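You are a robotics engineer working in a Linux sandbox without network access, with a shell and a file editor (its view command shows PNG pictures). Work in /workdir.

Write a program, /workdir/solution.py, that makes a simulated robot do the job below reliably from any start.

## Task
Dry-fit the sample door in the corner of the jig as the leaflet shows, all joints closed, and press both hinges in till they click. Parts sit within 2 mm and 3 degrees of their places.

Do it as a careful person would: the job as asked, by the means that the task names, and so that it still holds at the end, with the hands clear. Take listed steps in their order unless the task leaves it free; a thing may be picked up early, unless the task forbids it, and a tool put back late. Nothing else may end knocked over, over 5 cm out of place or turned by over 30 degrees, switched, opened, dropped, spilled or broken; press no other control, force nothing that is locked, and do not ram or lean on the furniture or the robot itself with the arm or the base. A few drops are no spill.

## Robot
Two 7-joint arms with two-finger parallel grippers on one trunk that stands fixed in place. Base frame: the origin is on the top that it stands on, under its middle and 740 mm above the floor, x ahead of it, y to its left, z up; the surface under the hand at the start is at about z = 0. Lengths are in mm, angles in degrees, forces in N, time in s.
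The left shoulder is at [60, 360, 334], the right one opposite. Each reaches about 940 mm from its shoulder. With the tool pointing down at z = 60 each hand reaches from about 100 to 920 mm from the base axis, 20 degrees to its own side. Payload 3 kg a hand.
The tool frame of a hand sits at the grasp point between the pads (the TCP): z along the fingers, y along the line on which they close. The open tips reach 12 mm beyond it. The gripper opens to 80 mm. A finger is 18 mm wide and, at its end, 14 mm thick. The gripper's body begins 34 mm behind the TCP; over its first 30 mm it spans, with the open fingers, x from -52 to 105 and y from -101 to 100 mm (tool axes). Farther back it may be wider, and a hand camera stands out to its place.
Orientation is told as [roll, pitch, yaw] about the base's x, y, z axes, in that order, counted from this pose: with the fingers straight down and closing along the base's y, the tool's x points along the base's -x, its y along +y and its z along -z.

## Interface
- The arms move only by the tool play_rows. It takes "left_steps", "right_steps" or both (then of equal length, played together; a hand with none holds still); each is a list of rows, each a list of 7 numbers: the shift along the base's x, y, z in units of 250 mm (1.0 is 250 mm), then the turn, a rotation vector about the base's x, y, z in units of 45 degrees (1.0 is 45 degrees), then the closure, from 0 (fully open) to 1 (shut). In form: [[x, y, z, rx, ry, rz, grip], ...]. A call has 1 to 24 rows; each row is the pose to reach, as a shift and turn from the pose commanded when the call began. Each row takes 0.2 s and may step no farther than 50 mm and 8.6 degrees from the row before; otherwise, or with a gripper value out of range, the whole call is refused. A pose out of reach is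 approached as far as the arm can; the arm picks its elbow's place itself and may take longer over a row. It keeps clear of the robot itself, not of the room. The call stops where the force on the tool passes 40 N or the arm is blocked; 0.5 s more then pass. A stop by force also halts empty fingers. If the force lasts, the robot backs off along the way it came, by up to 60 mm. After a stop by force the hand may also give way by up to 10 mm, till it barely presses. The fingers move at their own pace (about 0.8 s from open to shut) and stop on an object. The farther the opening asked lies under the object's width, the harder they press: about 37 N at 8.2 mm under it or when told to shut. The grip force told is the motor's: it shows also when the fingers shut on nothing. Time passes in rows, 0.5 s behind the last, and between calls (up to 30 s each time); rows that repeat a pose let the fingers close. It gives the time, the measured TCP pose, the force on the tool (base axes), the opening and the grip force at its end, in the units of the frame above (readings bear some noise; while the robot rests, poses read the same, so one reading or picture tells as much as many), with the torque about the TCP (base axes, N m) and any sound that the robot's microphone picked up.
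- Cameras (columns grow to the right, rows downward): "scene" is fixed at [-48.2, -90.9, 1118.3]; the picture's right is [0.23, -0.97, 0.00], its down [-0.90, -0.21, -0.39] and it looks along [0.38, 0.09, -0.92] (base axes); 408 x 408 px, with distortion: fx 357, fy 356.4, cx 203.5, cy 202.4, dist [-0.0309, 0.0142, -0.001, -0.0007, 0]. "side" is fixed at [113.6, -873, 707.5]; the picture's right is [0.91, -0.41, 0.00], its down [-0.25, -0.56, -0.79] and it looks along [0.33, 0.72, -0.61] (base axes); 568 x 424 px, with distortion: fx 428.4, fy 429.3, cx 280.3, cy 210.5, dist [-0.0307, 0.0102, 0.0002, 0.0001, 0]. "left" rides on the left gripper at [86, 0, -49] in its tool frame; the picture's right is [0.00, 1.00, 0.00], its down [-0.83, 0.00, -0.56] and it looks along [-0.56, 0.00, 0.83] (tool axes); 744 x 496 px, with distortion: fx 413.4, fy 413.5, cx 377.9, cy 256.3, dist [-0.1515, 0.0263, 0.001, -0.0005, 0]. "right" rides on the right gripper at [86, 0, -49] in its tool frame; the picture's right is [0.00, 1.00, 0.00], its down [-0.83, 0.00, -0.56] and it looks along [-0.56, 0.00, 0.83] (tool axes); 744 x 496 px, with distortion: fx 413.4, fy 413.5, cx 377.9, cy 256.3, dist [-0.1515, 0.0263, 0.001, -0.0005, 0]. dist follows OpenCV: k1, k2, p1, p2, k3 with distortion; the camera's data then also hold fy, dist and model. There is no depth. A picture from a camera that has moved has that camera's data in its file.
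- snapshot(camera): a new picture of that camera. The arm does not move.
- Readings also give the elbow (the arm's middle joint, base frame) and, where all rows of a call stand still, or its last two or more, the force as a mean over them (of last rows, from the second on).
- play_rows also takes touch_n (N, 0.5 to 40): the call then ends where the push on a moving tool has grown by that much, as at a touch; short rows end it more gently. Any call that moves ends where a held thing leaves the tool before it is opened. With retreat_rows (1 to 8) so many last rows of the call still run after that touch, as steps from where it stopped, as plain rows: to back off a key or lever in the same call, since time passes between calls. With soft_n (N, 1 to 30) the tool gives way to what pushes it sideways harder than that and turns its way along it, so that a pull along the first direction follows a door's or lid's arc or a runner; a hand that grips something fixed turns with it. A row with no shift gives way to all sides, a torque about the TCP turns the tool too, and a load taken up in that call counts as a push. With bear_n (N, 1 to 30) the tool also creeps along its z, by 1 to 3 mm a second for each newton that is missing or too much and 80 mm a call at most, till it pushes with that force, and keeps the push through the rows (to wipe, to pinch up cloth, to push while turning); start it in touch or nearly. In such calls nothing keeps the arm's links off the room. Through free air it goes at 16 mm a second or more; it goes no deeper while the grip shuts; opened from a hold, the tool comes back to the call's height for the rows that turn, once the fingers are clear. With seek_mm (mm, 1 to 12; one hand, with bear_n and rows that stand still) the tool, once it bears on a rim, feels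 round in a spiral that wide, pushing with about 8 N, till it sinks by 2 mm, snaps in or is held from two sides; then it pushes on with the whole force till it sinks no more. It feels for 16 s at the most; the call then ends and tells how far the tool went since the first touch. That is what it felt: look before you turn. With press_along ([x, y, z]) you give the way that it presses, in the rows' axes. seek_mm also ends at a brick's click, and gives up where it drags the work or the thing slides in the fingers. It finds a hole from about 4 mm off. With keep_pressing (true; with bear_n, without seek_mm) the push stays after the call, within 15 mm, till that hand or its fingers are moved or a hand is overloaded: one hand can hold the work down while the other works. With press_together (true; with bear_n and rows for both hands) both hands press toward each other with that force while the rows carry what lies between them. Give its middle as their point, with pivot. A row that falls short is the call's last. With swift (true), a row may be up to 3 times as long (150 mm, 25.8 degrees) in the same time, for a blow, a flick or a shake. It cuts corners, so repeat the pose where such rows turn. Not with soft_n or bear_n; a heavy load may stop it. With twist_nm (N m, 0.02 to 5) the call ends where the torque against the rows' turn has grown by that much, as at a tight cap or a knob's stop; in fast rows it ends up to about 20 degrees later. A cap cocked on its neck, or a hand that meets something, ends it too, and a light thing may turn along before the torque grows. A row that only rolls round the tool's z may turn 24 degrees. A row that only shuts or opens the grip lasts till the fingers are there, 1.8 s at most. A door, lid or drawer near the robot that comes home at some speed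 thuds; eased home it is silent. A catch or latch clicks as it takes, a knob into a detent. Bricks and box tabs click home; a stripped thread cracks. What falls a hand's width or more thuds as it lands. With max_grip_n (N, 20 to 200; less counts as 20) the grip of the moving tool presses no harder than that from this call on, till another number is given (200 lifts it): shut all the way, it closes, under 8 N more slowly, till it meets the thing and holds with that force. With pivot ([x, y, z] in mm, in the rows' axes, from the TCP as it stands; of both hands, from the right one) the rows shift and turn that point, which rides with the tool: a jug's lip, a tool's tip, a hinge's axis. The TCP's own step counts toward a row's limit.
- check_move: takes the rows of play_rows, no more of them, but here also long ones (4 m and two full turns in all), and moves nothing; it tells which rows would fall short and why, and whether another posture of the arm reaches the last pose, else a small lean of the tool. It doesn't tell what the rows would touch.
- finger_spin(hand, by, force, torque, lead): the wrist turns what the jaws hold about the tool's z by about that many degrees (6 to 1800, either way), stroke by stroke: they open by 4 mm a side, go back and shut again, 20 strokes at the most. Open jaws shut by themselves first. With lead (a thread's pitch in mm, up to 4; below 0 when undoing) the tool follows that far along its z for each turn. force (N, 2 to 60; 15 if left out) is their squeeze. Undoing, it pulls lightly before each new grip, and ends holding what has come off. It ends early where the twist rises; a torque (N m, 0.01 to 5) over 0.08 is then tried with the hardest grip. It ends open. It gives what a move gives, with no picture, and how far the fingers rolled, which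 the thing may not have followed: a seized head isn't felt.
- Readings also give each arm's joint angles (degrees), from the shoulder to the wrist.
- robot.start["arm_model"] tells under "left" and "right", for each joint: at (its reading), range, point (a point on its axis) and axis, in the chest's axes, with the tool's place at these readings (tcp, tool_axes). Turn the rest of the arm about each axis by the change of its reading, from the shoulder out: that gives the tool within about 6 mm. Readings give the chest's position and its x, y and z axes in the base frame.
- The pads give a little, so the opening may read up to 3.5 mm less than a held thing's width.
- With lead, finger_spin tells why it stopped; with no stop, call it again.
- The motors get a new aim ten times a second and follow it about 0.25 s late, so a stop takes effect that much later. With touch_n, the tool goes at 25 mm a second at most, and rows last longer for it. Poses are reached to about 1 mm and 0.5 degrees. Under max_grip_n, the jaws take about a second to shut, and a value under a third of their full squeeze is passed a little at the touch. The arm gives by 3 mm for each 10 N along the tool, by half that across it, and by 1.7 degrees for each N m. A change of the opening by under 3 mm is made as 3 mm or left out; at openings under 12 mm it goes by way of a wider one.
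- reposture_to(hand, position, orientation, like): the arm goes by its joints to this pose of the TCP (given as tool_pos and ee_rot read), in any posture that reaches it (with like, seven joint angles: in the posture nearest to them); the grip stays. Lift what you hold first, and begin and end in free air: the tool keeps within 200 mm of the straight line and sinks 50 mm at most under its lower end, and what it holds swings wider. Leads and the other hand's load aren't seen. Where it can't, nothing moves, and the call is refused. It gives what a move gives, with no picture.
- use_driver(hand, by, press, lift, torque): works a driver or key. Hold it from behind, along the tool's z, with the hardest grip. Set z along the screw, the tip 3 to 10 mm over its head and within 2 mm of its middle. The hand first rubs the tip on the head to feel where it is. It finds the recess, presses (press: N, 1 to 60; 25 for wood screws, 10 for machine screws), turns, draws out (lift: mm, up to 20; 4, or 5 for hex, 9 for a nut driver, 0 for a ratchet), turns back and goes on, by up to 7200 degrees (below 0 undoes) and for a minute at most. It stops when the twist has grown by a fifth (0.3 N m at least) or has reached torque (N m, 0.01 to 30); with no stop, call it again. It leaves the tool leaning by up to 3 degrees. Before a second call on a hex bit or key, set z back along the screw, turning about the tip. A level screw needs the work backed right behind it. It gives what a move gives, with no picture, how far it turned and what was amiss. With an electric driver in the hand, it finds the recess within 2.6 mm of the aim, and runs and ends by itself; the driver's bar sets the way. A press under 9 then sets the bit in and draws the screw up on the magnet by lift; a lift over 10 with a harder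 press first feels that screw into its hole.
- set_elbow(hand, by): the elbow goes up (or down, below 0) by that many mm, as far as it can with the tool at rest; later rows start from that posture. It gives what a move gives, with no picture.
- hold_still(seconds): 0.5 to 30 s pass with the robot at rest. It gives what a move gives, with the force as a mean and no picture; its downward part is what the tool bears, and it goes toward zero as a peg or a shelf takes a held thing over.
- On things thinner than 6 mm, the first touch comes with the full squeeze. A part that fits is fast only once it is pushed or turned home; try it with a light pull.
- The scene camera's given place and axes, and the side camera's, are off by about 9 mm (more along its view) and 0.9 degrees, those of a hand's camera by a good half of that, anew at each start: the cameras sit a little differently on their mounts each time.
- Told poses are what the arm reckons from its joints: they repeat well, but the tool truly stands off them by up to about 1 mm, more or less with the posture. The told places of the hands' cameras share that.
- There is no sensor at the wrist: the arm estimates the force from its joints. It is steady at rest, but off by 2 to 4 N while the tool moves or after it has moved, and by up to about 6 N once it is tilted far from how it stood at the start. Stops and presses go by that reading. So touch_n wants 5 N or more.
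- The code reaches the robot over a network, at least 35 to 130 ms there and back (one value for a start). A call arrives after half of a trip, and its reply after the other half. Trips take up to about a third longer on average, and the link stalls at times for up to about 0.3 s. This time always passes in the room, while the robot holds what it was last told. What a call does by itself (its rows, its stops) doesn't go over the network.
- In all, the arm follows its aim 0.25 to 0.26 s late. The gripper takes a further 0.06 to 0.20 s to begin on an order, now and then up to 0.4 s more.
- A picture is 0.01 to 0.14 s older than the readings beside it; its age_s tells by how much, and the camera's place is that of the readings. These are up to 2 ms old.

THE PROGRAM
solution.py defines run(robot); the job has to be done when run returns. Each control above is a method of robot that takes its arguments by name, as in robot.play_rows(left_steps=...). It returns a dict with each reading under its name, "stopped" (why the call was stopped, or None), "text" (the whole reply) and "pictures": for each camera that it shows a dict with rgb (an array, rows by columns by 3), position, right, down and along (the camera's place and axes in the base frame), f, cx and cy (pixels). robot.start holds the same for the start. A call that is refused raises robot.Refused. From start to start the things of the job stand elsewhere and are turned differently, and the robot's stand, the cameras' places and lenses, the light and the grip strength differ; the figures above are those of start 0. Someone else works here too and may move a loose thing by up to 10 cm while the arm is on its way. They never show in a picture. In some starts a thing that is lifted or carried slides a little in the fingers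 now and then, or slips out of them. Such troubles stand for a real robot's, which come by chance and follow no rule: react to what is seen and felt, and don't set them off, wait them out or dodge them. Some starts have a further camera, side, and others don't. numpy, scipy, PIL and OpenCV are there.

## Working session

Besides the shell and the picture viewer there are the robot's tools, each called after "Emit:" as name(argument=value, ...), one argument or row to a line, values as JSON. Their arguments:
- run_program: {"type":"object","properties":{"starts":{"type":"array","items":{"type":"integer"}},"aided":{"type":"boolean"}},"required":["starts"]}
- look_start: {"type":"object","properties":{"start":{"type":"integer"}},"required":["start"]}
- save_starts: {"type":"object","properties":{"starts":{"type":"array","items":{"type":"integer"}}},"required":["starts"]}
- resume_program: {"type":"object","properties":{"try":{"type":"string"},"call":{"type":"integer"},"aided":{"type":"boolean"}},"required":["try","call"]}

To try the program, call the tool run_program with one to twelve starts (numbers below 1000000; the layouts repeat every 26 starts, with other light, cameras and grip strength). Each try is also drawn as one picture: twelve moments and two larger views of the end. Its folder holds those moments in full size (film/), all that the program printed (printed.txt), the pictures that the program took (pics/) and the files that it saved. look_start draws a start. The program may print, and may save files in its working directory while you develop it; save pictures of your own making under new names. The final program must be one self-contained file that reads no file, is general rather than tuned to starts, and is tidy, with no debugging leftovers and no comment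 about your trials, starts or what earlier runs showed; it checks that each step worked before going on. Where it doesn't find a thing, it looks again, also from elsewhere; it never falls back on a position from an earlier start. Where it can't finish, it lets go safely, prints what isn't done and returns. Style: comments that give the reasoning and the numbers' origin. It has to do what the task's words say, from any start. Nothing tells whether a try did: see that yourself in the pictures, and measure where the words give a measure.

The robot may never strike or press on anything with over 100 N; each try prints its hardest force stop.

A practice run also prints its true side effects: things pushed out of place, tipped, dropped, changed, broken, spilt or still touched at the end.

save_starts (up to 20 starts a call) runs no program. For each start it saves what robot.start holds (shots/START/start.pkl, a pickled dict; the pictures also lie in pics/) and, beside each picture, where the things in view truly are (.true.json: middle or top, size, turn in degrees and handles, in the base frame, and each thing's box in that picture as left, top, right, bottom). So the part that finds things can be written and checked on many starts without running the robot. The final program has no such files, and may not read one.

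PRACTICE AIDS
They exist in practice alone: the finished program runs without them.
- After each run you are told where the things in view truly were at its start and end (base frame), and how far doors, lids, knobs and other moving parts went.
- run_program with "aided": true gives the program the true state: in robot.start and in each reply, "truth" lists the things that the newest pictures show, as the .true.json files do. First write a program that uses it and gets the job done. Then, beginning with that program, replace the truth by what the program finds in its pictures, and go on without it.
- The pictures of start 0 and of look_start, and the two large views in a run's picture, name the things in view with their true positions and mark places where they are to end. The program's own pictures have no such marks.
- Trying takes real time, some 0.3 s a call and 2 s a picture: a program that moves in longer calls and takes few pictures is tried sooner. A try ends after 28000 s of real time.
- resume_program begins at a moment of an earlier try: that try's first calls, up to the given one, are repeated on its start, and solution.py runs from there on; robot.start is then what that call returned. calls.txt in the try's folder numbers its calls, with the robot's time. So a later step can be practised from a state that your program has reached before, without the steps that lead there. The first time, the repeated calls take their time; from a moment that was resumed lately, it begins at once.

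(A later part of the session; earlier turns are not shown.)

```bash
cd /workdir; sed -n 248,280p dev/p5_job.py; cat -n dev/p3_things.py
```

```text
        thing.pose = step.at(np.maximum(0, (arm.pose * grip.inverse()).p - step.place.p)[:2])
        self.let_go(arm, 2.2)

    def push(self, thing, step, axis, trim):
        """Push a slat or stile toward the back fence (axis 0) or the side fence (axis 1) with the
        fingers' edges. Along its side they are spread, which squares it. At a slat's end they are
        shut, and keep 7 mm off its middle: the first slat lies partly under the stile's lip."""
        offset, yaw = step.error(thing.pose)
        back = np.eye(3)[axis]
        half = (thing.kind.width, thing.kind.length)[axis] / 2 + FINGER_WIDTH / 2
        end = step.place.p + back * (half + trim[axis]) + ((offset[0] + 7) * axis, 0, 0)
        end[2] = BATTEN_TOP - 1.5 + TIP
        run = back * (offset[axis] + 6 + 0.8 * abs(yaw))
        options = []
        for heading in (180 + 90 * axis, 90 * axis):
            tool = Pose(end, tool_axes(heading))
            options.append((float(heading < 180), [[above(tool.shifted(run)), tool.shifted(run), tool, above(tool)]]))
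        arm, (_, (poses,)) = self.choose(options)
        _, start, tool, _ = poses
        self.use(arm)
        arm.travel(poses)
        arm.closure = 1 - (50, 0)[axis] / FULL_GAP
        arm.go(above(start, 22), settle=2)
        if arm.move(start, 10, touch_n=TOUCH):
            raise Trouble("the fingers met something on their way down")
        arm.move(tool, 3, settle=1, touch_n=15)
        offset[axis] = max(0, (arm.pose.p - end) @ back)
        thing.pose = step.at(offset[:2])
        arm.go(arm.aim.shifted(back * 4))
        arm.go(above(arm.aim), 35)

    def fit_board(self, thing, step):
        trim, aimed, nudges = np.zeros(2), np.zeros(2, bool), 0
     1	
     2	# ---------------------------------------------------------------------------------------------
     3	# The things. All sizes were measured in calibrated hand-camera pictures.
     4	# ---------------------------------------------------------------------------------------------
     5	
     6	# The jig's frame has its origin on the table under the inner corner; x runs along the side
     7	# fence (toward the robot), y along the back fence (to the right).
     8	JIG_TOP, BATTEN_TOP, FENCE_TOP = 12.0, 18.6, 22.0
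     9	JIG_BODIES = [Prism.box(66, 192, 87, 103, JIG_TOP, BATTEN_TOP),
    10	              Prism.box(66, 192, 202, 218, JIG_TOP, BATTEN_TOP),
    11	              Prism.box(-22, 0, -22, 335, 0, FENCE_TOP), Prism.box(0, 284, -22, 0, 0, FENCE_TOP),
    12	              Prism.box(0, 284, 0, 335, 0, JIG_TOP)]
    13	# Only edges that stand against what lies behind them are used; the board is darker than the table.
    14	JIG = Shape(RED, JIG_BODIES, [
    15	    JIG_BODIES[0].edges(8, "t"), JIG_BODIES[1].edges(8, "t"),
    16	    JIG_BODIES[2].edges(10, "t", sides=(1,)), JIG_BODIES[3].edges(10, "t", sides=(2,)),
    17	    JIG_BODIES[4].edges(12, "t", sides=(1, 2))], outlines=range(5), dark=(4,))
    18	
    19	# The leaflet is an A3 card that leans back behind the jig: x along its foot, y up its face.
    20	LEAFLET_BODY = Prism.box(-210, 210, 0, 297, -1, 0)
    21	LEAFLET = Shape(BLUE, [], [LEAFLET_BODY.edges(10, "t", sides=(side,)) for side in (0, 1, 3)])
    22	LEAFLET_SLOPE = 63.0
    23	
    24	
    25	class Kind:
    26	    """A kind of part: its shape, its bounding box and the ways it may rest on a level face."""
    27	
    28	    def __init__(self, name, shape, low, high, rests, laid_out_on=0.0):
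    29	        self.name, self.shape, self.rests, self.laid_out_on = name, shape, rests, laid_out_on
    30	        self.low, self.high = vec(*low), vec(*high)
    31	        self.length, self.width, self.thick = self.high - self.low
    32	        self.middle, self.corners = (self.low + self.high) / 2, corners(low, high)
    33	        self.outline = np.vstack([self.middle + (self.corners - self.middle) * (share, 1, 1) for share in (1, 0.5)])
    34	        self.body = Prism.box(low[0], high[0], low[1], high[1], low[2], high[2])
    35	
    36	
    37	def board(name, length, width, drops, laid_out_on=0.0):
    38	    """A board's frame lies in the middle of its top face, x along it, its groove toward -y. Seen
    39	    from the side, its paint ends at one of the depths `drops`; the last is its thickness."""
    40	    thick = drops[-1]
    41	    body = Prism.box(-length / 2, length / 2, -width / 2, width / 2, -thick, 0)
    42	    shape = Shape(BLUE, [body], [body.edges(4, "t", sides=(side,)) for side in range(4)], drops=drops, firm=60)
    43	    return Kind(name, shape, (-length / 2, -width / 2, -thick), (length / 2, width / 2, 0),
    44	                [Pose.flat(0, 0, thick, 0)], laid_out_on)
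    45	
    46	
    47	FRAME_DROPS = 0, 6.3, 9, 19                 # the top, the groove or tenon, the fence, the bottom
    48	BORED_STILE, PLAIN_STILE = (board(name, 305, 57, FRAME_DROPS) for name in ("bored stile", "plain stile"))
    49	RAIL = board("rail", 143, 57, FRAME_DROPS)  # without its tenons, which add 9 mm at each end
    50	SLAT = board("slat", 209, 39.5, (0, 6), laid_out_on=12)
    51	DOOR_TOP, PANEL_TOP = JIG_TOP + RAIL.thick, BATTEN_TOP + SLAT.thick
    52	
    53	# A hinge's frame: origin under the flange on the cup's axis, z up its arm, dowels toward -y.
    54	CUP_DEPTH, ARM_WIDTH, ARM_MIDDLE, ARM_TOP = 11.5, 17.4, 11.7, 71.7
    55	HINGE_BODIES = [
    56	    Prism([(-7.8, 4.6), (7.8, 4.6), (8.7, 5.5), (8.7, 18), (7.8, 18.9), (-7.8, 18.9), (-8.7, 18),
    57	           (-8.7, 5.5)], 14.7, ARM_TOP),
    58	    Prism([(-31.8, -14.2), (31.8, -14.2), (31.8, 3.3), (16.3, 18), (-16.3, 18), (-31.8, 3.3)], 1.5, 2.7),
    59	    Prism.round(0, 0, 17.4, -9.8, 1.7), Prism.round(-24, -6, 4, -9.3, 1.7, 12),
    60	    Prism.round(24, -6, 4, -9.3, 1.7, 12), Prism.box(-6.9, 6.9, 3.1, 13.2, 2.7, 14.7),
    61	    Prism.round(0, 0, 14, -CUP_DEPTH, -9.8, 8)]     # arm, flange, cup, dowels, link, the cup's taper
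    62	
    63	
    64	def marking(patch, face):
    65	    """The rim of a flat patch that lies on the x, y plane of the frame `face`."""
    66	    rows = patch.edges(2.5, "t")
    67	    return np.c_[face(rows[:, :3]), rows[:, 3:6] @ face.R.T, rows[:, 9:] @ face.R.T, 0 * rows[:, :3]]
    68	
    69	
    70	# Besides its outline, a hinge shows a dark pocket in its flange and two dark spots on its arm.
    71	HINGE_SHAPE = Shape(ANY, HINGE_BODIES, [
    72	    np.vstack([HINGE_BODIES[0].edges(4, "tb", sides=(0, 2, 4, 6)), HINGE_BODIES[0].edges(4, "", True)]),
    73	    np.vstack([HINGE_BODIES[1].edges(4), HINGE_BODIES[5].edges(3, "", True)]),
    74	    np.vstack([body.edges(3.5, "b", True) for body in HINGE_BODIES[2:5]]),
    75	    np.vstack([marking(Prism.box(-10.65, 10.65, -12.2, 13.8, 0, 0), Pose.flat(0, 0, 2.7, 0))]
    76	              + [marking(Prism.round(0, z, 3.8, 0, 0, 10), Pose((0, 4.6, 0), turn(0, 90))) for z in (32.6, 55.3)]),
    77	    Prism.box(-8.3, 8.3, 5, 18.5, 14.7, ARM_TOP).edges(4, "tb", True)], outlines=range(4), creases=(4,))
    78	# It rests on the cup's rim and the arm's tip, stands on the cup, or lies on the arm's back.
    79	HINGE = Kind("hinge", HINGE_SHAPE, (-32, -17.4, -CUP_DEPTH), (32, 19, ARM_TOP),
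    80	             [Pose((0, 0, z), turn(0, tilt)) for z, tilt in ((17.5, 107.5), (CUP_DEPTH, 0), (18.9, -90))])
    81	
    82	# The bores of one hinge, in the frame of the hinge that sits in them.
    83	BORES = Shape(BLUE, [], [Prism.round(x, y, radius, -12, 0, sides).edges(9, "t", inward=True) for x, y, radius, sides
    84	                         in ((0, 0, 17.75, 48), (-24, -6, 4.35, 12), (24, -6, 4.35, 12))])
    85	SEATS = [Pose((x, 6, 0), np.eye(3)) for x in (-90, 90)]     # on the bored stile
```

```bash
cd /workdir; cat -n dev/p2_vision.py
```

```text
     1	
     2	# ---------------------------------------------------------------------------------------------
     3	# Seeing: known shapes are matched to the edges in the pictures
     4	# ---------------------------------------------------------------------------------------------
     5	
     6	CAMERA_AT = vec(86, 0, -49)                 # the hand camera's nominal place in tool axes
     7	CAMERA_AXES = turn(1, -34.2) @ turn(2, 90)  # and its right, down and line of sight
     8	BLUE, RED, ANY = 0, 1, 2                    # what an edge shows in: paint, bare wood, metal
     9	
    10	
    11	def corners(low, high):
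    12	    return np.array(list(itertools.product(*zip(low, high))), float)
    13	
    14	
    15	class View:
    16	    """One picture. `mount` is the camera's true seat relative to its told one (mm, degrees, in
    17	    camera axes); all pictures of a camera share that array, so calibrating corrects them all."""
    18	
    19	    def __init__(self, picture, arm=None):
    20	        u, _, vt = np.linalg.svd(np.c_[picture["right"], picture["down"], picture["along"]])
    21	        self.told, self.mount, self.arm = Pose(picture["position"], u @ vt), np.zeros(6), arm
    22	        if arm:
    23	            self.told, self.mount = arm.frame.inverse() * self.told, arm.mount
    24	        self.focal = vec(picture["f"], picture.get("fy", picture["f"]))
    25	        self.centre = vec(picture["cx"], picture["cy"])
    26	        self.dist = np.array(picture.get("dist", np.zeros(5)), float)
    27	        self.rgb = cv2.GaussianBlur(np.asarray(picture["rgb"], np.float32), (0, 0), 0.7)
    28	        self.clear = np.zeros(self.rgb.shape[:2], np.uint8)
    29	        self.clear[6:-6, 6:-6] = 1
    30	        for side in (-1, 1) if arm else ():
    31	            # The fingers stand in a hand camera's picture; they flare out towards their roots.
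    32	            inner = arm.gap / 2 - 3
    33	            box = np.vstack([corners((-12, inner, -8), (12, inner + 21, TIP + 3)),
    34	                             corners((-12, inner, -28), (12, inner + 31, -20))]) * (1, side, 1)
    35	            hull = cv2.convexHull(self.project(arm.pose(box)).round().astype(np.int32))
    36	            cv2.fillConvexPoly(self.clear, hull, 0)
    37	
    38	    @property
    39	    def camera(self):
    40	        seat = Rotation.from_rotvec(self.mount[3:], degrees=True).as_matrix()
    41	        return self.told * Pose(self.mount[:3], seat)
    42	
    43	    def project(self, points):
    44	        camera = self.camera
    45	        local = (points - camera.p) @ camera.R
    46	        x, y = np.moveaxis(local[..., :2] / np.maximum(local[..., 2:], 1), -1, 0)
    47	        r2 = np.minimum(x * x + y * y, 3.0)  # the lens model holds only inside the picture
    48	        k1, k2, p1, p2, k3 = self.dist
    49	        gain = 1 + r2 * (k1 + r2 * (k2 + r2 * k3))
    50	        return np.stack([x * gain + 2 * p1 * x * y + p2 * (r2 + 2 * x * x),
    51	                         y * gain + 2 * p2 * x * y + p1 * (r2 + 2 * y * y)], -1) * self.focal + self.centre
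    52	
    53	    def sees(self, pixels):
    54	        col = np.clip(pixels[..., 0], 0, self.clear.shape[1] - 1).astype(int)
    55	        row = np.clip(pixels[..., 1], 0, self.clear.shape[0] - 1).astype(int)
    56	        return self.clear[row, col] > 0
    57	
    58	    def colours(self, pixels):
    59	        flat = pixels.reshape(-1, 2)[:, ::-1].T
    60	        values = [map_coordinates(self.rgb[..., c], flat, order=1, mode="nearest") for c in range(3)]
    61	        return np.stack(values, -1).reshape(pixels.shape[:-1] + (3,))
    62	
    63	    def warmth(self, points):
    64	        """Log of red over blue at some points: near 0 on the grey paint, 0.5 and more on wood."""
    65	        colours = self.colours(self.project(points)) + 4
    66	        return np.log(colours[..., 0] / colours[..., 2])
    67	
    68	    def find_edges(self, points, along, outward, kind, reach):
    69	        """For model points, the nearest marked edge within `reach` pixels across the model's own.
    70	        Paint and wood must be brighter inside; bare metal mirrors anything, so any step counts.
    71	        Returns the edges' pixels, their normals and whether one was found."""
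    72	        pixels = self.project(points)
    73	        tangent = self.project(points + along * 0.5) - pixels
    74	        tangent /= np.linalg.norm(tangent, axis=1, keepdims=True) + 1e-9
    75	        normal = tangent[:, ::-1] * (1, -1)
    76	        normal *= np.sign(((self.project(points + outward * 0.5) - pixels) * normal).sum(1) + 1e-9)[:, None]
    77	        offsets = np.arange(-reach - 1.5, reach + 1.51, 0.5)
    78	        line = pixels[:, None] + normal[:, None] * offsets[:, None]
    79	        profile = sum(self.colours(line + tangent[:, None] * s) for s in (-1.5, 0, 1.5)) / 3
    80	        step = profile[:, :-4] - profile[:, 4:]
    81	        step = np.linalg.norm(step, axis=-1) / 1.7 if kind == ANY else step[..., 2 if kind == BLUE else 0]
    82	        offsets = offsets[2:-2]
    83	        peak = (step[:, 1:-1] >= step[:, :-2]) & (step[:, 1:-1] >= step[:, 2:])
    84	        # On metal the nearest fair step is the likeliest; on paint the top face's is the strongest.
    85	        worth = np.maximum(step[:, 1:-1], 0) ** (0.5 if kind == ANY else 1)
    86	        worth = worth * peak * np.exp(-0.5 * (offsets[1:-1] / reach) ** 2)
    87	        row, best = np.arange(len(points)), worth.argmax(1) + 1
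    88	        before, at, after = step[row, best - 1], step[row, best], step[row, best + 1]
    89	        fine = np.clip(0.5 * (before - after) / (before - 2 * at + after - 1e-6), -1, 1)
    90	        found = (worth.max(1) > 0) & (at > 3 + 0.035 * profile[row, best + 2].mean(-1))
    91	        return pixels + normal * (offsets[best] + 0.5 * fine)[:, None], normal, found
    92	
    93	
    94	class Prism:
    95	    """A convex outline (anticlockwise in x, y) drawn from one height to another."""
    96	
    97	    def __init__(self, outline, bottom, top):
    98	        self.outline, self.bottom, self.top = np.array(outline, float), bottom, top
    99	        run = np.roll(self.outline, -1, 0) - self.outline
   100	        self.sides = np.c_[run[:, 1], -run[:, 0], 0 * run[:, 0]] / np.linalg.norm(run, axis=1)[:, None]
   101	        self.normals = np.vstack([self.sides, UP, -UP])
   102	        self.offsets = np.r_[(self.sides[:, :2] * self.outline).sum(1), top, -bottom]
   103	
   104	    @staticmethod
   105	    def box(x0, x1, y0, y1, bottom, top):
   106	        return Prism([(x0, y0), (x1, y0), (x1, y1), (x0, y1)], bottom, top)
   107	
   108	    @staticmethod
   109	    def round(x, y, radius, bottom, top, sides=24):
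   110	        angle = np.arange(sides) * 2 * math.pi / sides
   111	        return Prism(np.c_[x + radius * np.cos(angle), y + radius * np.sin(angle)], bottom, top)
   112	
   113	    def distance(self, points):
   114	        return (points @ self.normals.T - self.offsets).max(-1)
   115	
   116	    def hides(self, points, eye, grow):
   117	        """Whether the lines from `points` to `eye` pass through this body, grown by `grow`."""
   118	        start = points @ self.normals.T - self.offsets - grow
   119	        slope = (eye - points) @ self.normals.T
   120	        cross = -start / np.where(np.abs(slope) < 1e-9, 1e-9, slope)
   121	        enter = np.where(slope < 0, cross, 0).max(1)
   122	        return np.maximum(enter, 0) < np.minimum(np.where(slope >= 0, cross, 1).min(1), 1)
   123	
   124	    def edges(self, spacing, rims="tb", uprights=False, sides=None, inward=False):
   125	        """Sample rows: point, direction, the two faces' normals."""
   126	        rows = []
   127	        for i in range(len(self.outline)) if sides is None else sides:
   128	            a, b = self.outline[i], self.outline[(i + 1) % len(self.outline)]
   129	            side = -self.sides[i] if inward else self.sides[i]
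   130	            lines = [(np.r_[a, z], np.r_[b, z], face) for rim, z, face in
   131	                     (("t", self.top, UP), ("b", self.bottom, -UP)) if rim in rims]
   132	            if uprights:
   133	                lines.append((np.r_[a, self.bottom], np.r_[a, self.top], self.sides[i - 1]))
   134	            for start, end, face in lines:
   135	                length = np.linalg.norm(end - start)
   136	                count = max(1, round(length / spacing), 4 if length > 14 else 0)
   137	                for share in (np.arange(count) + 1) / (count + 1):
   138	                    rows.append(np.r_[start + share * (end - start), (end - start) / length, side, face])
   139	        return np.array(rows)
   140	
   141	
   142	class Shape:
   143	    """A thing's bodies and the groups of edges by which it is recognised. The groups named in
   144	    `dark` are darker inside than outside. Those in `outlines` show only against what lies behind
   145	    the thing, those in `creases` only between two faces. On a side that faces the camera, the
   146	    marked edge may be any of `drops` lower. Edges that lie over `firm` mm from the middle may be
   147	    off in proportion, since a slightly wrong height changes the scale."""
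   148	
   149	    def __init__(self, kind, bodies, edges, outlines=(), creases=(), dark=(), drops=(0,), firm=np.inf):
   150	        self.kind, self.bodies, self.drops = kind, bodies, drops
   151	        table = np.vstack(edges)
   152	        self.points, self.along, self.face, self.other_face = (table[:, i:i + 3] for i in (0, 3, 6, 9))
   153	        self.group = np.concatenate([np.full(len(e), i) for i, e in enumerate(edges)])
   154	        self.to_dark = self.face * np.where(np.isin(self.group, dark), -1, 1)[:, None]
   155	        self.outline, self.crease = np.isin(self.group, outlines), np.isin(self.group, creases)
   156	        self.group[self.crease] = 0         # too few of them show to be judged by themselves
   157	        self.give = np.maximum(1, (self.points * self.face).sum(1) / firm)
   158	
   159	    def shown(self, eye):
   160	        """Which samples can be seen from `eye` (in the thing's own frame)."""
   161	        sight = (eye - self.points) / np.linalg.norm(eye - self.points, axis=1, keepdims=True)
   162	        less, more = np.sort([(sight * self.face).sum(1), (sight * self.other_face).sum(1)], 0)
   163	        shown = (more > 0) & ~(self.outline & (less > 0)) & ~(self.crease & (less < 0.12))
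   164	        for body in self.bodies:
   165	            shown[shown] = ~body.hides(self.points[shown], eye, -0.15)
   166	        return shown
   167	
   168	    def samples(self, pose, view, covers=()):
   169	        """Numbers of the samples that a view shows; `covers` are (pose, body) of things in the way.
   170	        An edge that touches one of them counts as hidden too, as a closed joint shows no step."""
   171	        eye = view.camera.p
   172	        shown = self.shown(pose.inverse()(eye)) & view.sees(view.project(pose(self.points)))
   173	        for place, body in covers:
   174	            back = place.inverse()
   175	            shown[shown] = ~body.hides(back(pose(self.points[shown])), back(eye), 1.5)
   176	        return np.flatnonzero(shown)
   177	
   178	    def match(self, pose, view, k, reach):
   179	        """Pair the samples `k` with edges in a view. Returns for those that found one: their
   180	        numbers, points, weights, and the edges' pixels and normals."""
   181	        facing = ((pose.inverse()(view.camera.p) - self.points[k]) * self.face[k]).sum(1) > 0
   182	        facing &= len(self.drops) > 1
   183	        lines = np.vstack([self.points[k] - np.outer(facing, UP) * drop for drop in self.drops])
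   184	        every = np.tile(k, len(self.drops))
   185	        pixels, normals, found = view.find_edges(pose(lines), self.along[every] @ pose.R.T,
   186	                                                 self.to_dark[every] @ pose.R.T, self.kind, reach)
   187	        gaps = np.where(found, np.abs(((view.project(pose(lines)) - pixels) * normals).sum(1)), np.inf)
   188	        best = gaps.reshape(-1, len(k)).argmin(0) * len(k) + np.arange(len(k))
   189	        # Such a side may match by the wrong line, so the others get the greater say.
   190	        weights, best = np.where(facing, 0.4, 1.0)[found[best]], best[found[best]]
   191	        return every[best], lines[best], weights, pixels[best], normals[best]
   192	
   193	
   194	ON_TABLE = (20, 20, 0, 0, 0, 10)            # how far a fit may shift (mm) and turn (degrees)
   195	
   196	
   197	class Fit:
   198	    """The pose at which a shape's edges best meet those in some views.
   199	
   200	    `share` is the part of the shown edge samples that lie on an edge, `worst` the same for the
   201	    poorest group. `slack` is how many mm the thing could be off along its worst-seen direction for
   202	    a pixel's error, so it is large if, say, neither end of a board was seen. With `mount`, the
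   203	    camera's seat is fitted too."""
   204	
   205	    def __init__(self, shape, pose, views, free=ON_TABLE, covers=(), reaches=(9, 5, 3, 2, 2),
   206	                 axes=np.eye(3), mount=None):
   207	        free = np.r_[free, (15, 15, 25, 2, 2, 2) if mount is not None else ()]
   208	        loose = np.flatnonzero(free)
   209	
   210	        def placed(values):
   211	            change = np.zeros(len(free))
   212	            change[loose] = values
   213	            if mount is not None:
   214	                mount[:] = change[6:]
   215	            spin = Rotation.from_rotvec(axes @ change[3:6], degrees=True).as_matrix()
   216	            return Pose(pose.p + axes @ change[:3], spin @ pose.R)
   217	
   218	        def misses(values):
   219	            at = placed(values)
   220	            gaps = [((view.project(at(points)) - pixels) * normals).sum(1) * weights / shape.give[k]
   221	                    for view, (k, points, weights, pixels, normals) in matches]
   222	            return np.concatenate(gaps + [values / free[loose]])
   223	
   224	        values = np.r_[np.zeros(6), mount if mount is not None else ()][loose]
   225	        for reach in reaches:
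   226	            at = placed(values)
   227	            samples = [(view, shape.samples(at, view, covers)) for view in views]
   228	            matches = [(view, shape.match(at, view, k, reach)) for view, k in samples if len(k)]
   229	            result = least_squares(misses, values, loss="cauchy", f_scale=reach / 4, max_nfev=15)
   230	            values = result.x
   231	        self.pose = placed(values)
   232	        # A sample lies on an edge if it is within a pixel of it, or at close range within 0.4 mm.
   233	        near = [match[2] * max(1, 0.4 * view.focal[0] / np.linalg.norm(view.camera.p - pose.p))
   234	                for view, match in matches]
   235	        good = np.abs(result.fun[:-len(loose)]) < np.concatenate(near + [[]])
   236	        self.shown, self.hits = np.zeros((2, len(shape.points)))
   237	        for _, k in samples:
   238	            self.shown[k] += 1
   239	        if matches:
   240	            np.add.at(self.hits, np.concatenate([match[0] for _, match in matches]), good)
   241	        self.share = self.hits.sum() / max(self.shown.sum(), 20)
   242	        shown, hits = np.bincount(shape.group, self.shown), np.bincount(shape.group, self.hits)
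   243	        self.worst = min(hits[shown > 5] / shown[shown > 5], default=0.0)
   244	        self.worth = self.share + self.worst / 4
   245	        shifts = result.jac[:-len(loose)][good][:, loose < 3]
   246	        self.slack = math.sqrt(4 / max(np.linalg.eigvalsh(shifts.T @ shifts)[0], 1e-3))
   247	
   248	
   249	class Plan:
   250	    """Edges seen from above: pictures are laid onto level planes and their gradients averaged, so
   251	    that an edge adds up on the plane of its own height. Shapes are then slid over these planes."""
   252	
   253	    def __init__(self, views, low, high, cell):
   254	        self.views, self.cell = views, cell
   255	        self.grid = np.stack(np.meshgrid(*(np.arange(a, b, cell) for a, b in zip(low, high)),
   256	                                         indexing="ij"), -1)
   257	        self.layers, self.channels = {}, {}
   258	
   259	    def layer(self, kind, height):
   260	        if (kind, height) not in self.layers:
   261	            points = np.dstack([self.grid, np.full(self.grid.shape[:2], height)])
   262	            parts = []
   263	            for view in self.views:
   264	                pixels = view.project(points).astype(np.float32)
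   265	                sight = view.camera.p - points
   266	                weight = view.sees(pixels) * (sight[..., 2] / (sight ** 2).sum(-1) * 400) ** 4
   267	                logs = np.log(cv2.remap(view.rgb, pixels, None, cv2.INTER_LINEAR) + 12)
   268	                # Grey paint stands out from wood by being bluer as well as brighter.
   269	                level = logs @ np.float32([(-0.55, 0, 1), (0.6, 0, 0), (0.3, 0.3, 0.3)][kind])
   270	                level = cv2.GaussianBlur(level, (0, 0), 0.9)
   271	                slope = np.dstack(np.gradient(level))
   272	                slope /= np.linalg.norm(slope, axis=-1, keepdims=True) + 0.025
   273	                parts.append((slope, weight.astype(np.float32)))
   274	            total = sum(weight for _, weight in parts) + 1e-3
   275	            self.layers[kind, height] = [slope * (weight / total)[..., None] for slope, weight in parts]
   276	        return self.layers[kind, height]
   277	
   278	    def channel(self, kind, height, sector, pad):
   279	        """How strongly there is an edge that faces one of 24 directions."""
   280	        key = kind, height, sector % (12 if kind == ANY else 24), pad
   281	        if key not in self.channels:
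   282	            normal = np.float32([math.cos(sector * math.pi / 12), math.sin(sector * math.pi / 12)])
   283	            slopes = self.layer(kind, height)
   284	            if kind == ANY:
   285	                across = np.float32([-normal[1], normal[0]])
   286	                value = sum(np.abs(s @ normal) - 0.8 * np.abs(s @ across) for s in slopes)
   287	            else:
   288	                value = -sum(slopes) @ normal
   289	            self.channels[key] = np.pad(value, pad)
   290	        return self.channels[key]
   291	
   292	    def search(self, shape, rest, yaws, count):
   293	        """The `count` best places, as (score, pose), for a shape that lies as `rest` does. Every
   294	        group of edges has to show: else a rail would match anywhere along a stile."""
   295	        k, normals = np.arange(len(shape.points)), shape.to_dark @ rest.R.T
   296	        if shape.kind == ANY:
   297	            k = k[shape.shown(rest.inverse()(vec(3, 2, 900))) & (np.abs(shape.along @ rest.R[2]) < 0.8)]
   298	            normals = np.cross(shape.along[k] @ rest.R.T, UP)
   299	        points = rest(shape.points[k])
   300	        facing = np.degrees(np.arctan2(normals[:, 1], normals[:, 0]))
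   301	        heights = np.round(points[:, 2] / 6.2) * 6.2
   302	        pad = int(np.linalg.norm(points[:, :2], axis=1).max() / self.cell) + 2
   303	        groups = [np.flatnonzero(shape.group[k] == g) for g in np.unique(shape.group[k])]
   304	        groups = [members[::math.ceil(len(members) / 24)] for members in groups]
   305	        rows, cols = self.grid.shape[:2]
   306	        best, best_yaw = np.full((rows, cols), -1, np.float32), np.zeros((rows, cols))
   307	        for yaw in yaws:
   308	            steps = np.round((points @ turn(2, yaw).T)[:, :2] / self.cell).astype(int) + pad
   309	            sums = np.zeros((len(groups), rows, cols), np.float32)
   310	            for total, members in zip(sums, groups):
   311	                for i in members:
   312	                    channel = self.channel(shape.kind, heights[i], round((facing[i] + yaw) / 15), pad)
   313	                    total += channel[steps[i, 0]:steps[i, 0] + rows, steps[i, 1]:steps[i, 1] + cols]
   314	                total /= len(members)
   315	            score = 0.65 * sums.mean(0) + 0.35 * sums.min(0)
   316	            better = score > best
   317	            best[better], best_yaw[better] = score[better], yaw
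   318	        found = []
   319	        for _ in range(count):
   320	            at = np.unravel_index(best.argmax(), best.shape)
   321	            found.append((float(best[at]), Pose.flat(*self.grid[at], 0, best_yaw[at]) * rest))
   322	            best[np.linalg.norm(self.grid - self.grid[at], axis=-1) < 25] = -1
   323	        return found
   324	
```

```bash
cd /workdir; cat dev/dbg.py; echo ------; cat dev/drylib.py; echo ------; cat dev/dry.py; echo -----; cat dev/ed.py; cat dev/build.sh; cat dev/sum.sh; echo ----; cat /tmp/a.py; ls /tmp/*.py
```

```text
import pickle, time
np.set_printoptions(suppress=True,precision=1,linewidth=170)
CNT=[0]
_print=print;_log=open('log.txt','w')
def print(*a):
    _print(*a,file=_log,flush=True)
    if str(a[0]).startswith(('Not done','The door is','Stopped')): _print(*a)
def T(a): return 't%.0f'%a.reply['time']
def P(p): return '%s y%.1f t%.1f'%(p.p.round(1),p.yaw,math.degrees(math.acos(min(1,p.R[2,2]))))
def show(a,tag=''):
    o=a.reply;n=a.name
    print(' ',tag,n[0],T(a),'aim',a.aim.p.round(1),'d',(a.pose.p-a.aim.p).round(1),'F',a.force.round(1),'gap',a.gap,'J',a.joints.round().astype(int).tolist(),(o['stopped'] or '')[:75],'')
def wrapm(cls,name,after):
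    old=getattr(cls,name)
    def new(self,*a,**k):
        r=old(self,*a,**k);after(self,r,*a,**k);return r
    setattr(cls,name,new)
def _snap(self,arm):
    pic=self.robot.snapshot(camera=arm.name)['pictures'][arm.name];v=View(pic,arm);CNT[0]+=1;v.n=CNT[0]
    pickle.dump(dict(pic=pic,name=arm.name,frame=(arm.frame.p,arm.frame.R),mount=arm.mount.copy(),pose=(arm.pose.p,arm.pose.R),gap=arm.gap,
      things=[(t.kind.name,t.pose.p,t.pose.R,t in self.fitted) for t in self.loose+self.fitted]),open('v%03d.pkl'%v.n,'wb'))
    return v
Shop.snap=_snap
def _fit(self,r,shape,pose,views,*a,**k):
    import sys
    who=sys._getframe(2).f_code.co_name
    if who=='<genexpr>' and self.share<.75 or who in('sightings',) or who=='anchor' and self.shown.sum()==0 or who=='calibrate' and len(views)<7 or who=='anchor' and (self.share>.6 or self.shown.sum()<20) or who=='measure' and self.share>(.62 if shape.kind==ANY else .85) and self.worst>.5 or who=='review' and self.hits.sum()>=.8*self.shown.sum(): return
    print('  fit',who,[getattr(v,'n',0) for v in views],P(self.pose),'moved',(self.pose.p-pose.p).round(1),'s%.2f w%.2f k%.2f'%(self.share,self.worst,self.slack),views[0].mount.round(2).tolist() if k.get('mount') is not None else '')
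wrapm(Fit,'__init__',_fit)
_T=Trouble.__init__
def _tr(self,*a):
    _T(self,*a);print('  TROUBLE',*a)
Trouble.__init__=_tr
def _mv(self,r,goal,*a,**k):
    if r or np.abs(self.force).max()>12: show(self,'move')
    if r and 'as much as was asked' not in r: print('   TEXT',r,'|',' / '.join(l for l in self.reply['text'].split('\n') if not l.startswith(('left_','right_','chest','time'))))
wrapm(Arm,'move',_mv)
wrapm(Arm,'set_gap',lambda self,r,gap,**k:show(self,'gap%g'%gap) if gap==0 and 1<self.gap<30 else None)
wrapm(Shop,'survey',lambda self,r,*a:[print(' found',t.kind.name,P(t.pose)) for t in self.loose])
wrapm(Shop,'find_groove',lambda self,r,t:print(' groove',t.kind.name,P(t.pose),t.groove_known))
def _obs(self,r,t):
    k=len(self.boards)
    if t.kind is HINGE: print(T(self.busy),'hinge',P(t.pose))
    else:
        o,y=STEPS[k].error(t.pose);print(T(self.busy),STEPS[k].name,'offset',o.round(2).tolist(),'yaw %.2f'%y,P(t.pose)[-5:])
wrapm(Shop,'observe',_obs)
wrapm(Joiner,'review',lambda self,r:print(T(self.busy),'REVIEW',' '.join('(%.1f %.1f %.1f)'%(*s.error(t.pose)[0][:2],s.error(t.pose)[1]) for t,s in zip(self.boards,STEPS))))
wrapm(Shop,'shows_groove',lambda self,r,t,side:r is None and print('  side not seen',side))
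wrapm(Joiner,'insert',lambda self,r,arm,put:show(arm,'inserted %s'%(arm.pose.p-put.p).round(1)))
wrapm(Joiner,'line_up',lambda self,r,arm,grip,seat:print('  lineup',(r.p-seat(grip.p)).round(1),P(r)))
wrapm(Arm,'read',lambda self,r,reply:reply.get('heard') and print('  HEARD',reply['heard'],T(self),self.force.round(1)))
for _n in ('lay','slide','push','stage','stand_up','press_in','search','take_out'):
    def _w(old,n):
        def new(self,*a,**k):
            print(' >',n,*[x for x in a[2:] if not isinstance(x,Pose)]);return old(self,*a,**k)
        return new
    setattr(Joiner,_n,_w(getattr(Joiner,_n),_n))
------
exec(open('/workdir/dev/off2.py').read());exec(open('/workdir/dev/truth.py').read())
S=int(sys.argv[1]);V=len(sys.argv)>2
st=pickle.load(open(f'/workdir/shots/{S}/start.pkl','rb'))
T0=things(S);leaf=[t for t in T0 if t['name']=='leaflet'][0]
(sc,jig),=Plan([View(st['pictures']['scene'])],(-50,-1000),(900,1000),4.).search(JIG,Pose.flat(0,0,0,0),180+np.arange(-30,31,3),1)
if sc<.25: jig=Pose.flat(leaf['centre'][0]-142,leaf['centre'][1]+159,0,180)
jig=Pose.flat(round(jig.p[0]/50)*50,round((leaf['centre'][1]+157-10)/50)*50+10,0,180)
class R:
    class Refused(Exception): pass
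    def __init__(s): s.start=st;s.o={k:v for k,v in st.items() if k!='pictures'};s.o.update(stopped=None,text='');s.t=0;s.width=0
    def put(s,a,pose,q):
        r,p,y=Rotation.from_matrix(pose.R@TOOL_DOWN).as_euler('xyz',degrees=True)
        s.o=dict(s.o);s.o.update({a.name+'_tool_pos':pose.p,a.name+'_ee_rot':[r,p,y],a.name+'_joint angles':q,'text':''});return s.o
    def reposture_to(s,hand,position,orientation,like):
        a=s.arms[hand];s.t+=1.7;return s.put(a,a.tool_at(np.array(like)),like)
    def play_rows(s,**k):
        n=[x for x in k if x.endswith('_steps')][0];a=s.arms[n[:-6]];rows=k[n];s.t+=.7+.2*len(rows)
        r=np.array(rows[-1]);base=a.frame*a.aim;goal=Pose(base.p+r[:3]*250,Rotation.from_rotvec(r[3:6]*45,degrees=True).as_matrix()@base.R)
        q=a.postures(a.frame.inverse()*goal);q=q[((q>a.low)&(q<a.high)).all(1)]
        if not len(q): print('   !! no posture for row',a.name,goal.p,sys._getframe(3).f_code.co_name);q=a.joints[None]
        q=q[np.abs(q-a.joints).max(1).argmin()]
        if np.abs(q-a.joints).max()>60: print('   !! jump',a.name,goal.p,[sys._getframe(k).f_code.co_name for k in (3,4,5)],a.joints.round(),q.round())
        o=s.put(a,goal,q);o[a.name+'_finger_gap']=max(80*(1-r[6]),s.width)
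        if sys._getframe(3).f_code.co_name=='press_in': a.clicked=True
        return o
class FF:
    share=worst=1;slack=.3;hits=shown=np.ones(30)
    def __init__(s,shape,pose,*a,**k): s.pose=pose
class VV:
    def __init__(s,a): s.arm=a;s.told=a.pose
    def warmth(s,p): return np.zeros(len(p))
Fit=FF;Shop.snap=lambda self,a:VV(a);Shop.find_jig=lambda self:jig;Shop.jig_in=lambda *a:Pose.flat(0,0,0,0)
def fl(self):
    self.look(corners((-50,-110,0),(-170,420,240))[[0,2,5,7]],[vec(x,155,380) for x in (130,60,200)])
    c=Pose.flat(*leaf['centre'][:2],0,leaf['yaw']);self.mark_room(jig,jig.inverse()*c*Pose.flat(0,-96.5,0,0),213)
Shop.find_leaflet=fl
def sv(self,height=380):
    n=0
    for x,y in SURVEY:
        try: self.look_down(patch(vec(x,y,0),120,220),height);n+=1
        except Trouble: print('   !! no survey view',x,y)
    K={'bored stile':BORED_STILE,'plain stile':PLAIN_STILE,'door rail':RAIL,'beaded slat':SLAT,'cup hinge':HINGE};self.loose=[]
    for t in T0:
        k=K.get(t['name'])
        if k is HINGE:
            rest=HINGE.rests[0 if t['tilt']>100 else 1 if t['tilt']<20 else 2];p=Pose.flat(0,0,0,t['yaw'])*rest;p=p.shifted((t['centre']-p((0,.8,30)))*(1,1,0))
        elif k: p=Pose.flat(*t['centre'][:2],t['foot_top_z'][1],t['yaw'])
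        if k: self.loose.append(Thing(k,jig.inverse()*p))
    self.mark_hinges()
Shop.survey=sv
Shop.shows_groove=lambda self,t,side:side==-1
co=Joiner.close_on
def co2(self,arm,thing,tool,width,opening): self.robot.width=width-.5;co(self,arm,thing,tool,width,opening)
Joiner.close_on=co2
lg=Joiner.let_go
def lg2(self,*a): lg(self,*a);self.robot.width=0
Joiner.let_go=lg2
ch=Shop.choose;log=[]
def ch2(self,options,arms=None):
    who=sys._getframe(1).f_code.co_name
    if who=='take': who=sys._getframe(2).f_code.co_name
    try: arm,o=ch(self,options,arms)
    except Trouble: log.append(who+':NONE');raise
    c=o[0]+sum(arm.cost(p) for p in o[1])
    if who not in('look','calibrate') or c>9: log.append('%s:%s%.0f'%(who[:3],arm.name[0],c))
    return arm,o
Shop.choose=ch2
_T=Trouble.__init__
def _tr(self,*a):
    _T(self,*a)
    if 'no arm' not in a[0]: log.append('<%s>'%a[0])
Trouble.__init__=_tr
------
exec(open('/workdir/dev/drylib.py').read())
ATTEMPTS=7
r=R();j=Joiner(r);r.arms={a.name:a for a in j.arms};t=time.time()
try: j.build();j.stand_back();e='OK'
except Trouble as x: e='FAIL %s'%x
print(S,jig.p[:2],e,'t%.0f cpu%.0f'%(r.t,time.time()-t),' '.join(log))
-----
path=None
def edit(p):
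    global s,path
    if path: open(path,'w').write(s)
    path=p and '/workdir/dev/'+p
    if p: s=open(path).read()
def rep(a,b):
    global s
    assert s.count(a)==1,(a,s.count(a));s=s.replace(a,b)
def between(a,b,new):
    global s
    i=s.index(a);j=s.index(b,i) if b else len(s);s=s[:i]+new+s[j:]
#!/bin/bash
# usage: build.sh [extra files...]
cd /workdir/dev; cat p[0-9]_*.py "$@" > ../solution.py; python3 -m py_compile ../solution.py && wc -l ../solution.py
#!/bin/bash
# usage: sum.sh RUN : one block per start with its setbacks
for d in /workdir/runs/$(printf %03d $1)_*; do echo "== $(basename $d) $(tail -1 $d/log.txt | cut -c1-60) | acts: $(grep '^ >' $d/log.txt | awk '{print $2}' | sort | uniq -c | awk '{printf "%s %s ",$2,$1}')"; grep -n "TROUBLE" $d/log.txt | cut -c1-110 | head -${2:-8}; grep REVIEW $d/log.txt | tail -1; done
----
import sys
exec(open('/workdir/dev/off2.py').read().split("if __name__")[0])
def hitsimg(v,shape,fit,f=2.0,crop=True):
    im=cv2.resize(np.ascontiguousarray(v.raw[...,::-1]),None,fx=f,fy=f,interpolation=cv2.INTER_CUBIC)
    px=v.project(fit.pose(shape.points))
    for p,s,h in zip(px,fit.shown,fit.hits):
        if s: cv2.circle(im,tuple(((p+.5)*f-.5).round().astype(int)),1,(0,255,0) if h else (0,0,255),-1)
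    if crop:
        lo=np.maximum(0,(px.min(0)-25)*f).astype(int);hi=((px.max(0)+25)*f).astype(int);im=im[lo[1]:hi[1],lo[0]:hi[0]]
    return im
def cov(v,but): return [(Pose.flat(0,0,0,0),b) for b in JIG_BODIES[2:4]]+[(p,k.body) for k,p,f in v.things if f and p is not but]
class Sh(Shop):
    def __init__(s,v): s.fitted=[];s.loose=[];s.all=[Thing(k,p) for k,p,f in v.things];[(s.fitted if f[2] else s.loose).append(t) for t,f in zip(s.all,v.things)]
def target(v,hinge=False):
    sh=Sh(v);t=min((t for t in sh.loose if (t.kind is HINGE)==hinge),key=lambda t:np.linalg.norm(v.project(t.pose(t.kind.middle)[None])[0]-(378,280)))
    if JIG_BODIES[4].distance(vec(*t.pose.p[:2],5))<0: sh.anchor(v,t)
    return sh,t
def padtile(ims,cols):
    W=max(i.shape[1] for i in ims);H=max(i.shape[0] for i in ims);tile([np.pad(i,((0,H-i.shape[0]),(0,W-i.shape[1]),(0,0))) for i in ims],cols)
/tmp/a.py
/tmp/b.py
/tmp/bench.py
/tmp/c.py
/tmp/e.py
/tmp/e1.py
/tmp/e2.py
/tmp/e3.py
/tmp/e4.py
/tmp/g.py
/tmp/hb.py
/tmp/m2.py
/tmp/main.py
/tmp/sol_keep.py
/tmp/state.py
```

```bash
cd /workdir; cat /tmp/m2.py | head -40; echo ----; cat dev/off2.py; echo ---; cat dev/truth.py; ls runs | tail -20; ls shots | wc -l
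```

```text
def pair(arm,q):
    b=arm.balls(q);near,far=BALL_LINK<=2,BALL_LINK>=5
    d=np.linalg.norm(b[near,None]-b[None,far],axis=-1)-BALL_RADIUS[near,None]-BALL_RADIUS[far]
    i,k=np.unravel_index(d.argmin(),d.shape);return BALLS[near][i].astype(int).tolist(),BALLS[far][k].astype(int).tolist()
def run(robot):
    j=restore(robot);arm=j.arms[1]
    t=[t for t in j.loose if t.kind is SLAT][0]
    home=np.array([-75,11,94,150,137,-17,-76.])
    for q in ([7,-3,13,154,28,48,-24],[-18,4,38,155,64,28,-44],[-43,11,62,156,99,8,-64],home): arm.reposture(np.array(q,float))
    opts=[]
    for x,yaw,pitch,h in itertools.product((-78,-45,45,60,78),(0,180),(0,12,24,-10),(75,30)):
        p=above(t.pose*pinch(x,5,yaw,pitch),h);c,qs=arm.choices([p])
        qs=[q for q in qs if q[0]<0 and q[4]>60]
        if qs: opts.append((arm.clearances(qs[0][None])[0][0],x,yaw,pitch,h,qs[0]))
    opts.sort(key=lambda o:o[0])
    for own,x,yaw,pitch,h,q in opts:
        if own<18: continue
        try:
            arm.reposture(q);r='ok  ';got=arm.clearances(arm.joints[None])[0][0]
            o=robot.check_move(right_steps=[[0,0,-(h-2)/250,0,0,0,0]]);r+=' got%.0f '%got+str(o.get('text'))[:110].replace('\n',' ')
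            arm.reposture(home)
        except robot.Refused as e: r='REFUSED'
        except Trouble as e: r='TROUBLE';arm.reposture(home)
        print('own %.0f'%own,x,yaw,pitch,h,q.round().astype(int).tolist(),pair(arm,q),r)
----
exec(open('/workdir/dev/off.py').read())
KINDS={k.name:k for k in (BORED_STILE,PLAIN_STILE,RAIL,SLAT,HINGE)}
class A: pass
def rundir(run):
    a,_,b=str(run).partition('_');return glob.glob(f'/workdir/runs/{int(a):03d}_'+(f'start{b}' if b else '*'))[0]
def lv(run,n):
    d=pickle.load(open(rundir(run)+'/v%03d.pkl'%n,'rb'));a=A();a.frame=Pose(*d['frame']);a.mount=d['mount'];a.pose=Pose(*d['pose']);a.gap=d['gap'];a.name=d['name']
    v=View(d['pic'],a);v.things=[(KINDS[k],Pose(p,R),f) for k,p,R,f in d['things']];v.n=n;v.raw=d['pic']['rgb'];return v
def lab(im,t): return cv2.putText(im,str(t),(5,22),0,.7,(0,0,255),2)
def sheet(run,ns,cols=3,f=.7,over=True):
    vs=[lv(run,n) for n in ns];tile([lab(draw(v,[(k.shape,p) for k,p,_ in v.things] if over else [],f),v.n) for v in vs],cols)
if __name__=='__main__' and len(sys.argv)>2:
    ns=[int(x) for x in sys.argv[2].split(',')];sheet(sys.argv[1],ns,1 if len(ns)==1 else 2 if len(ns)<=4 else 3,float(sys.argv[3]) if len(sys.argv)>3 else (1 if len(ns)<=4 else .7),len(sys.argv)<5)
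---
import json,glob,numpy as np
def things(s):
    out=[]
    for f in sorted(glob.glob(f'/workdir/shots/{s}/pics/*.true.json')):
        for t in json.load(open(f))['things']:
            if not any(u['name']==t['name'] and np.allclose(u['centre'],t['centre'],atol=2) for u in out): out.append(t)
    return out
013_start23
013_start26
013_start8
014_start21
015_start21
016_start52
016_start53
016_start54
016_start55
016_start56
016_start57
016_start58
016_start59
016_start60
016_start61
016_start62
016_start63
017_start56
018_start60
019_start60
26
```

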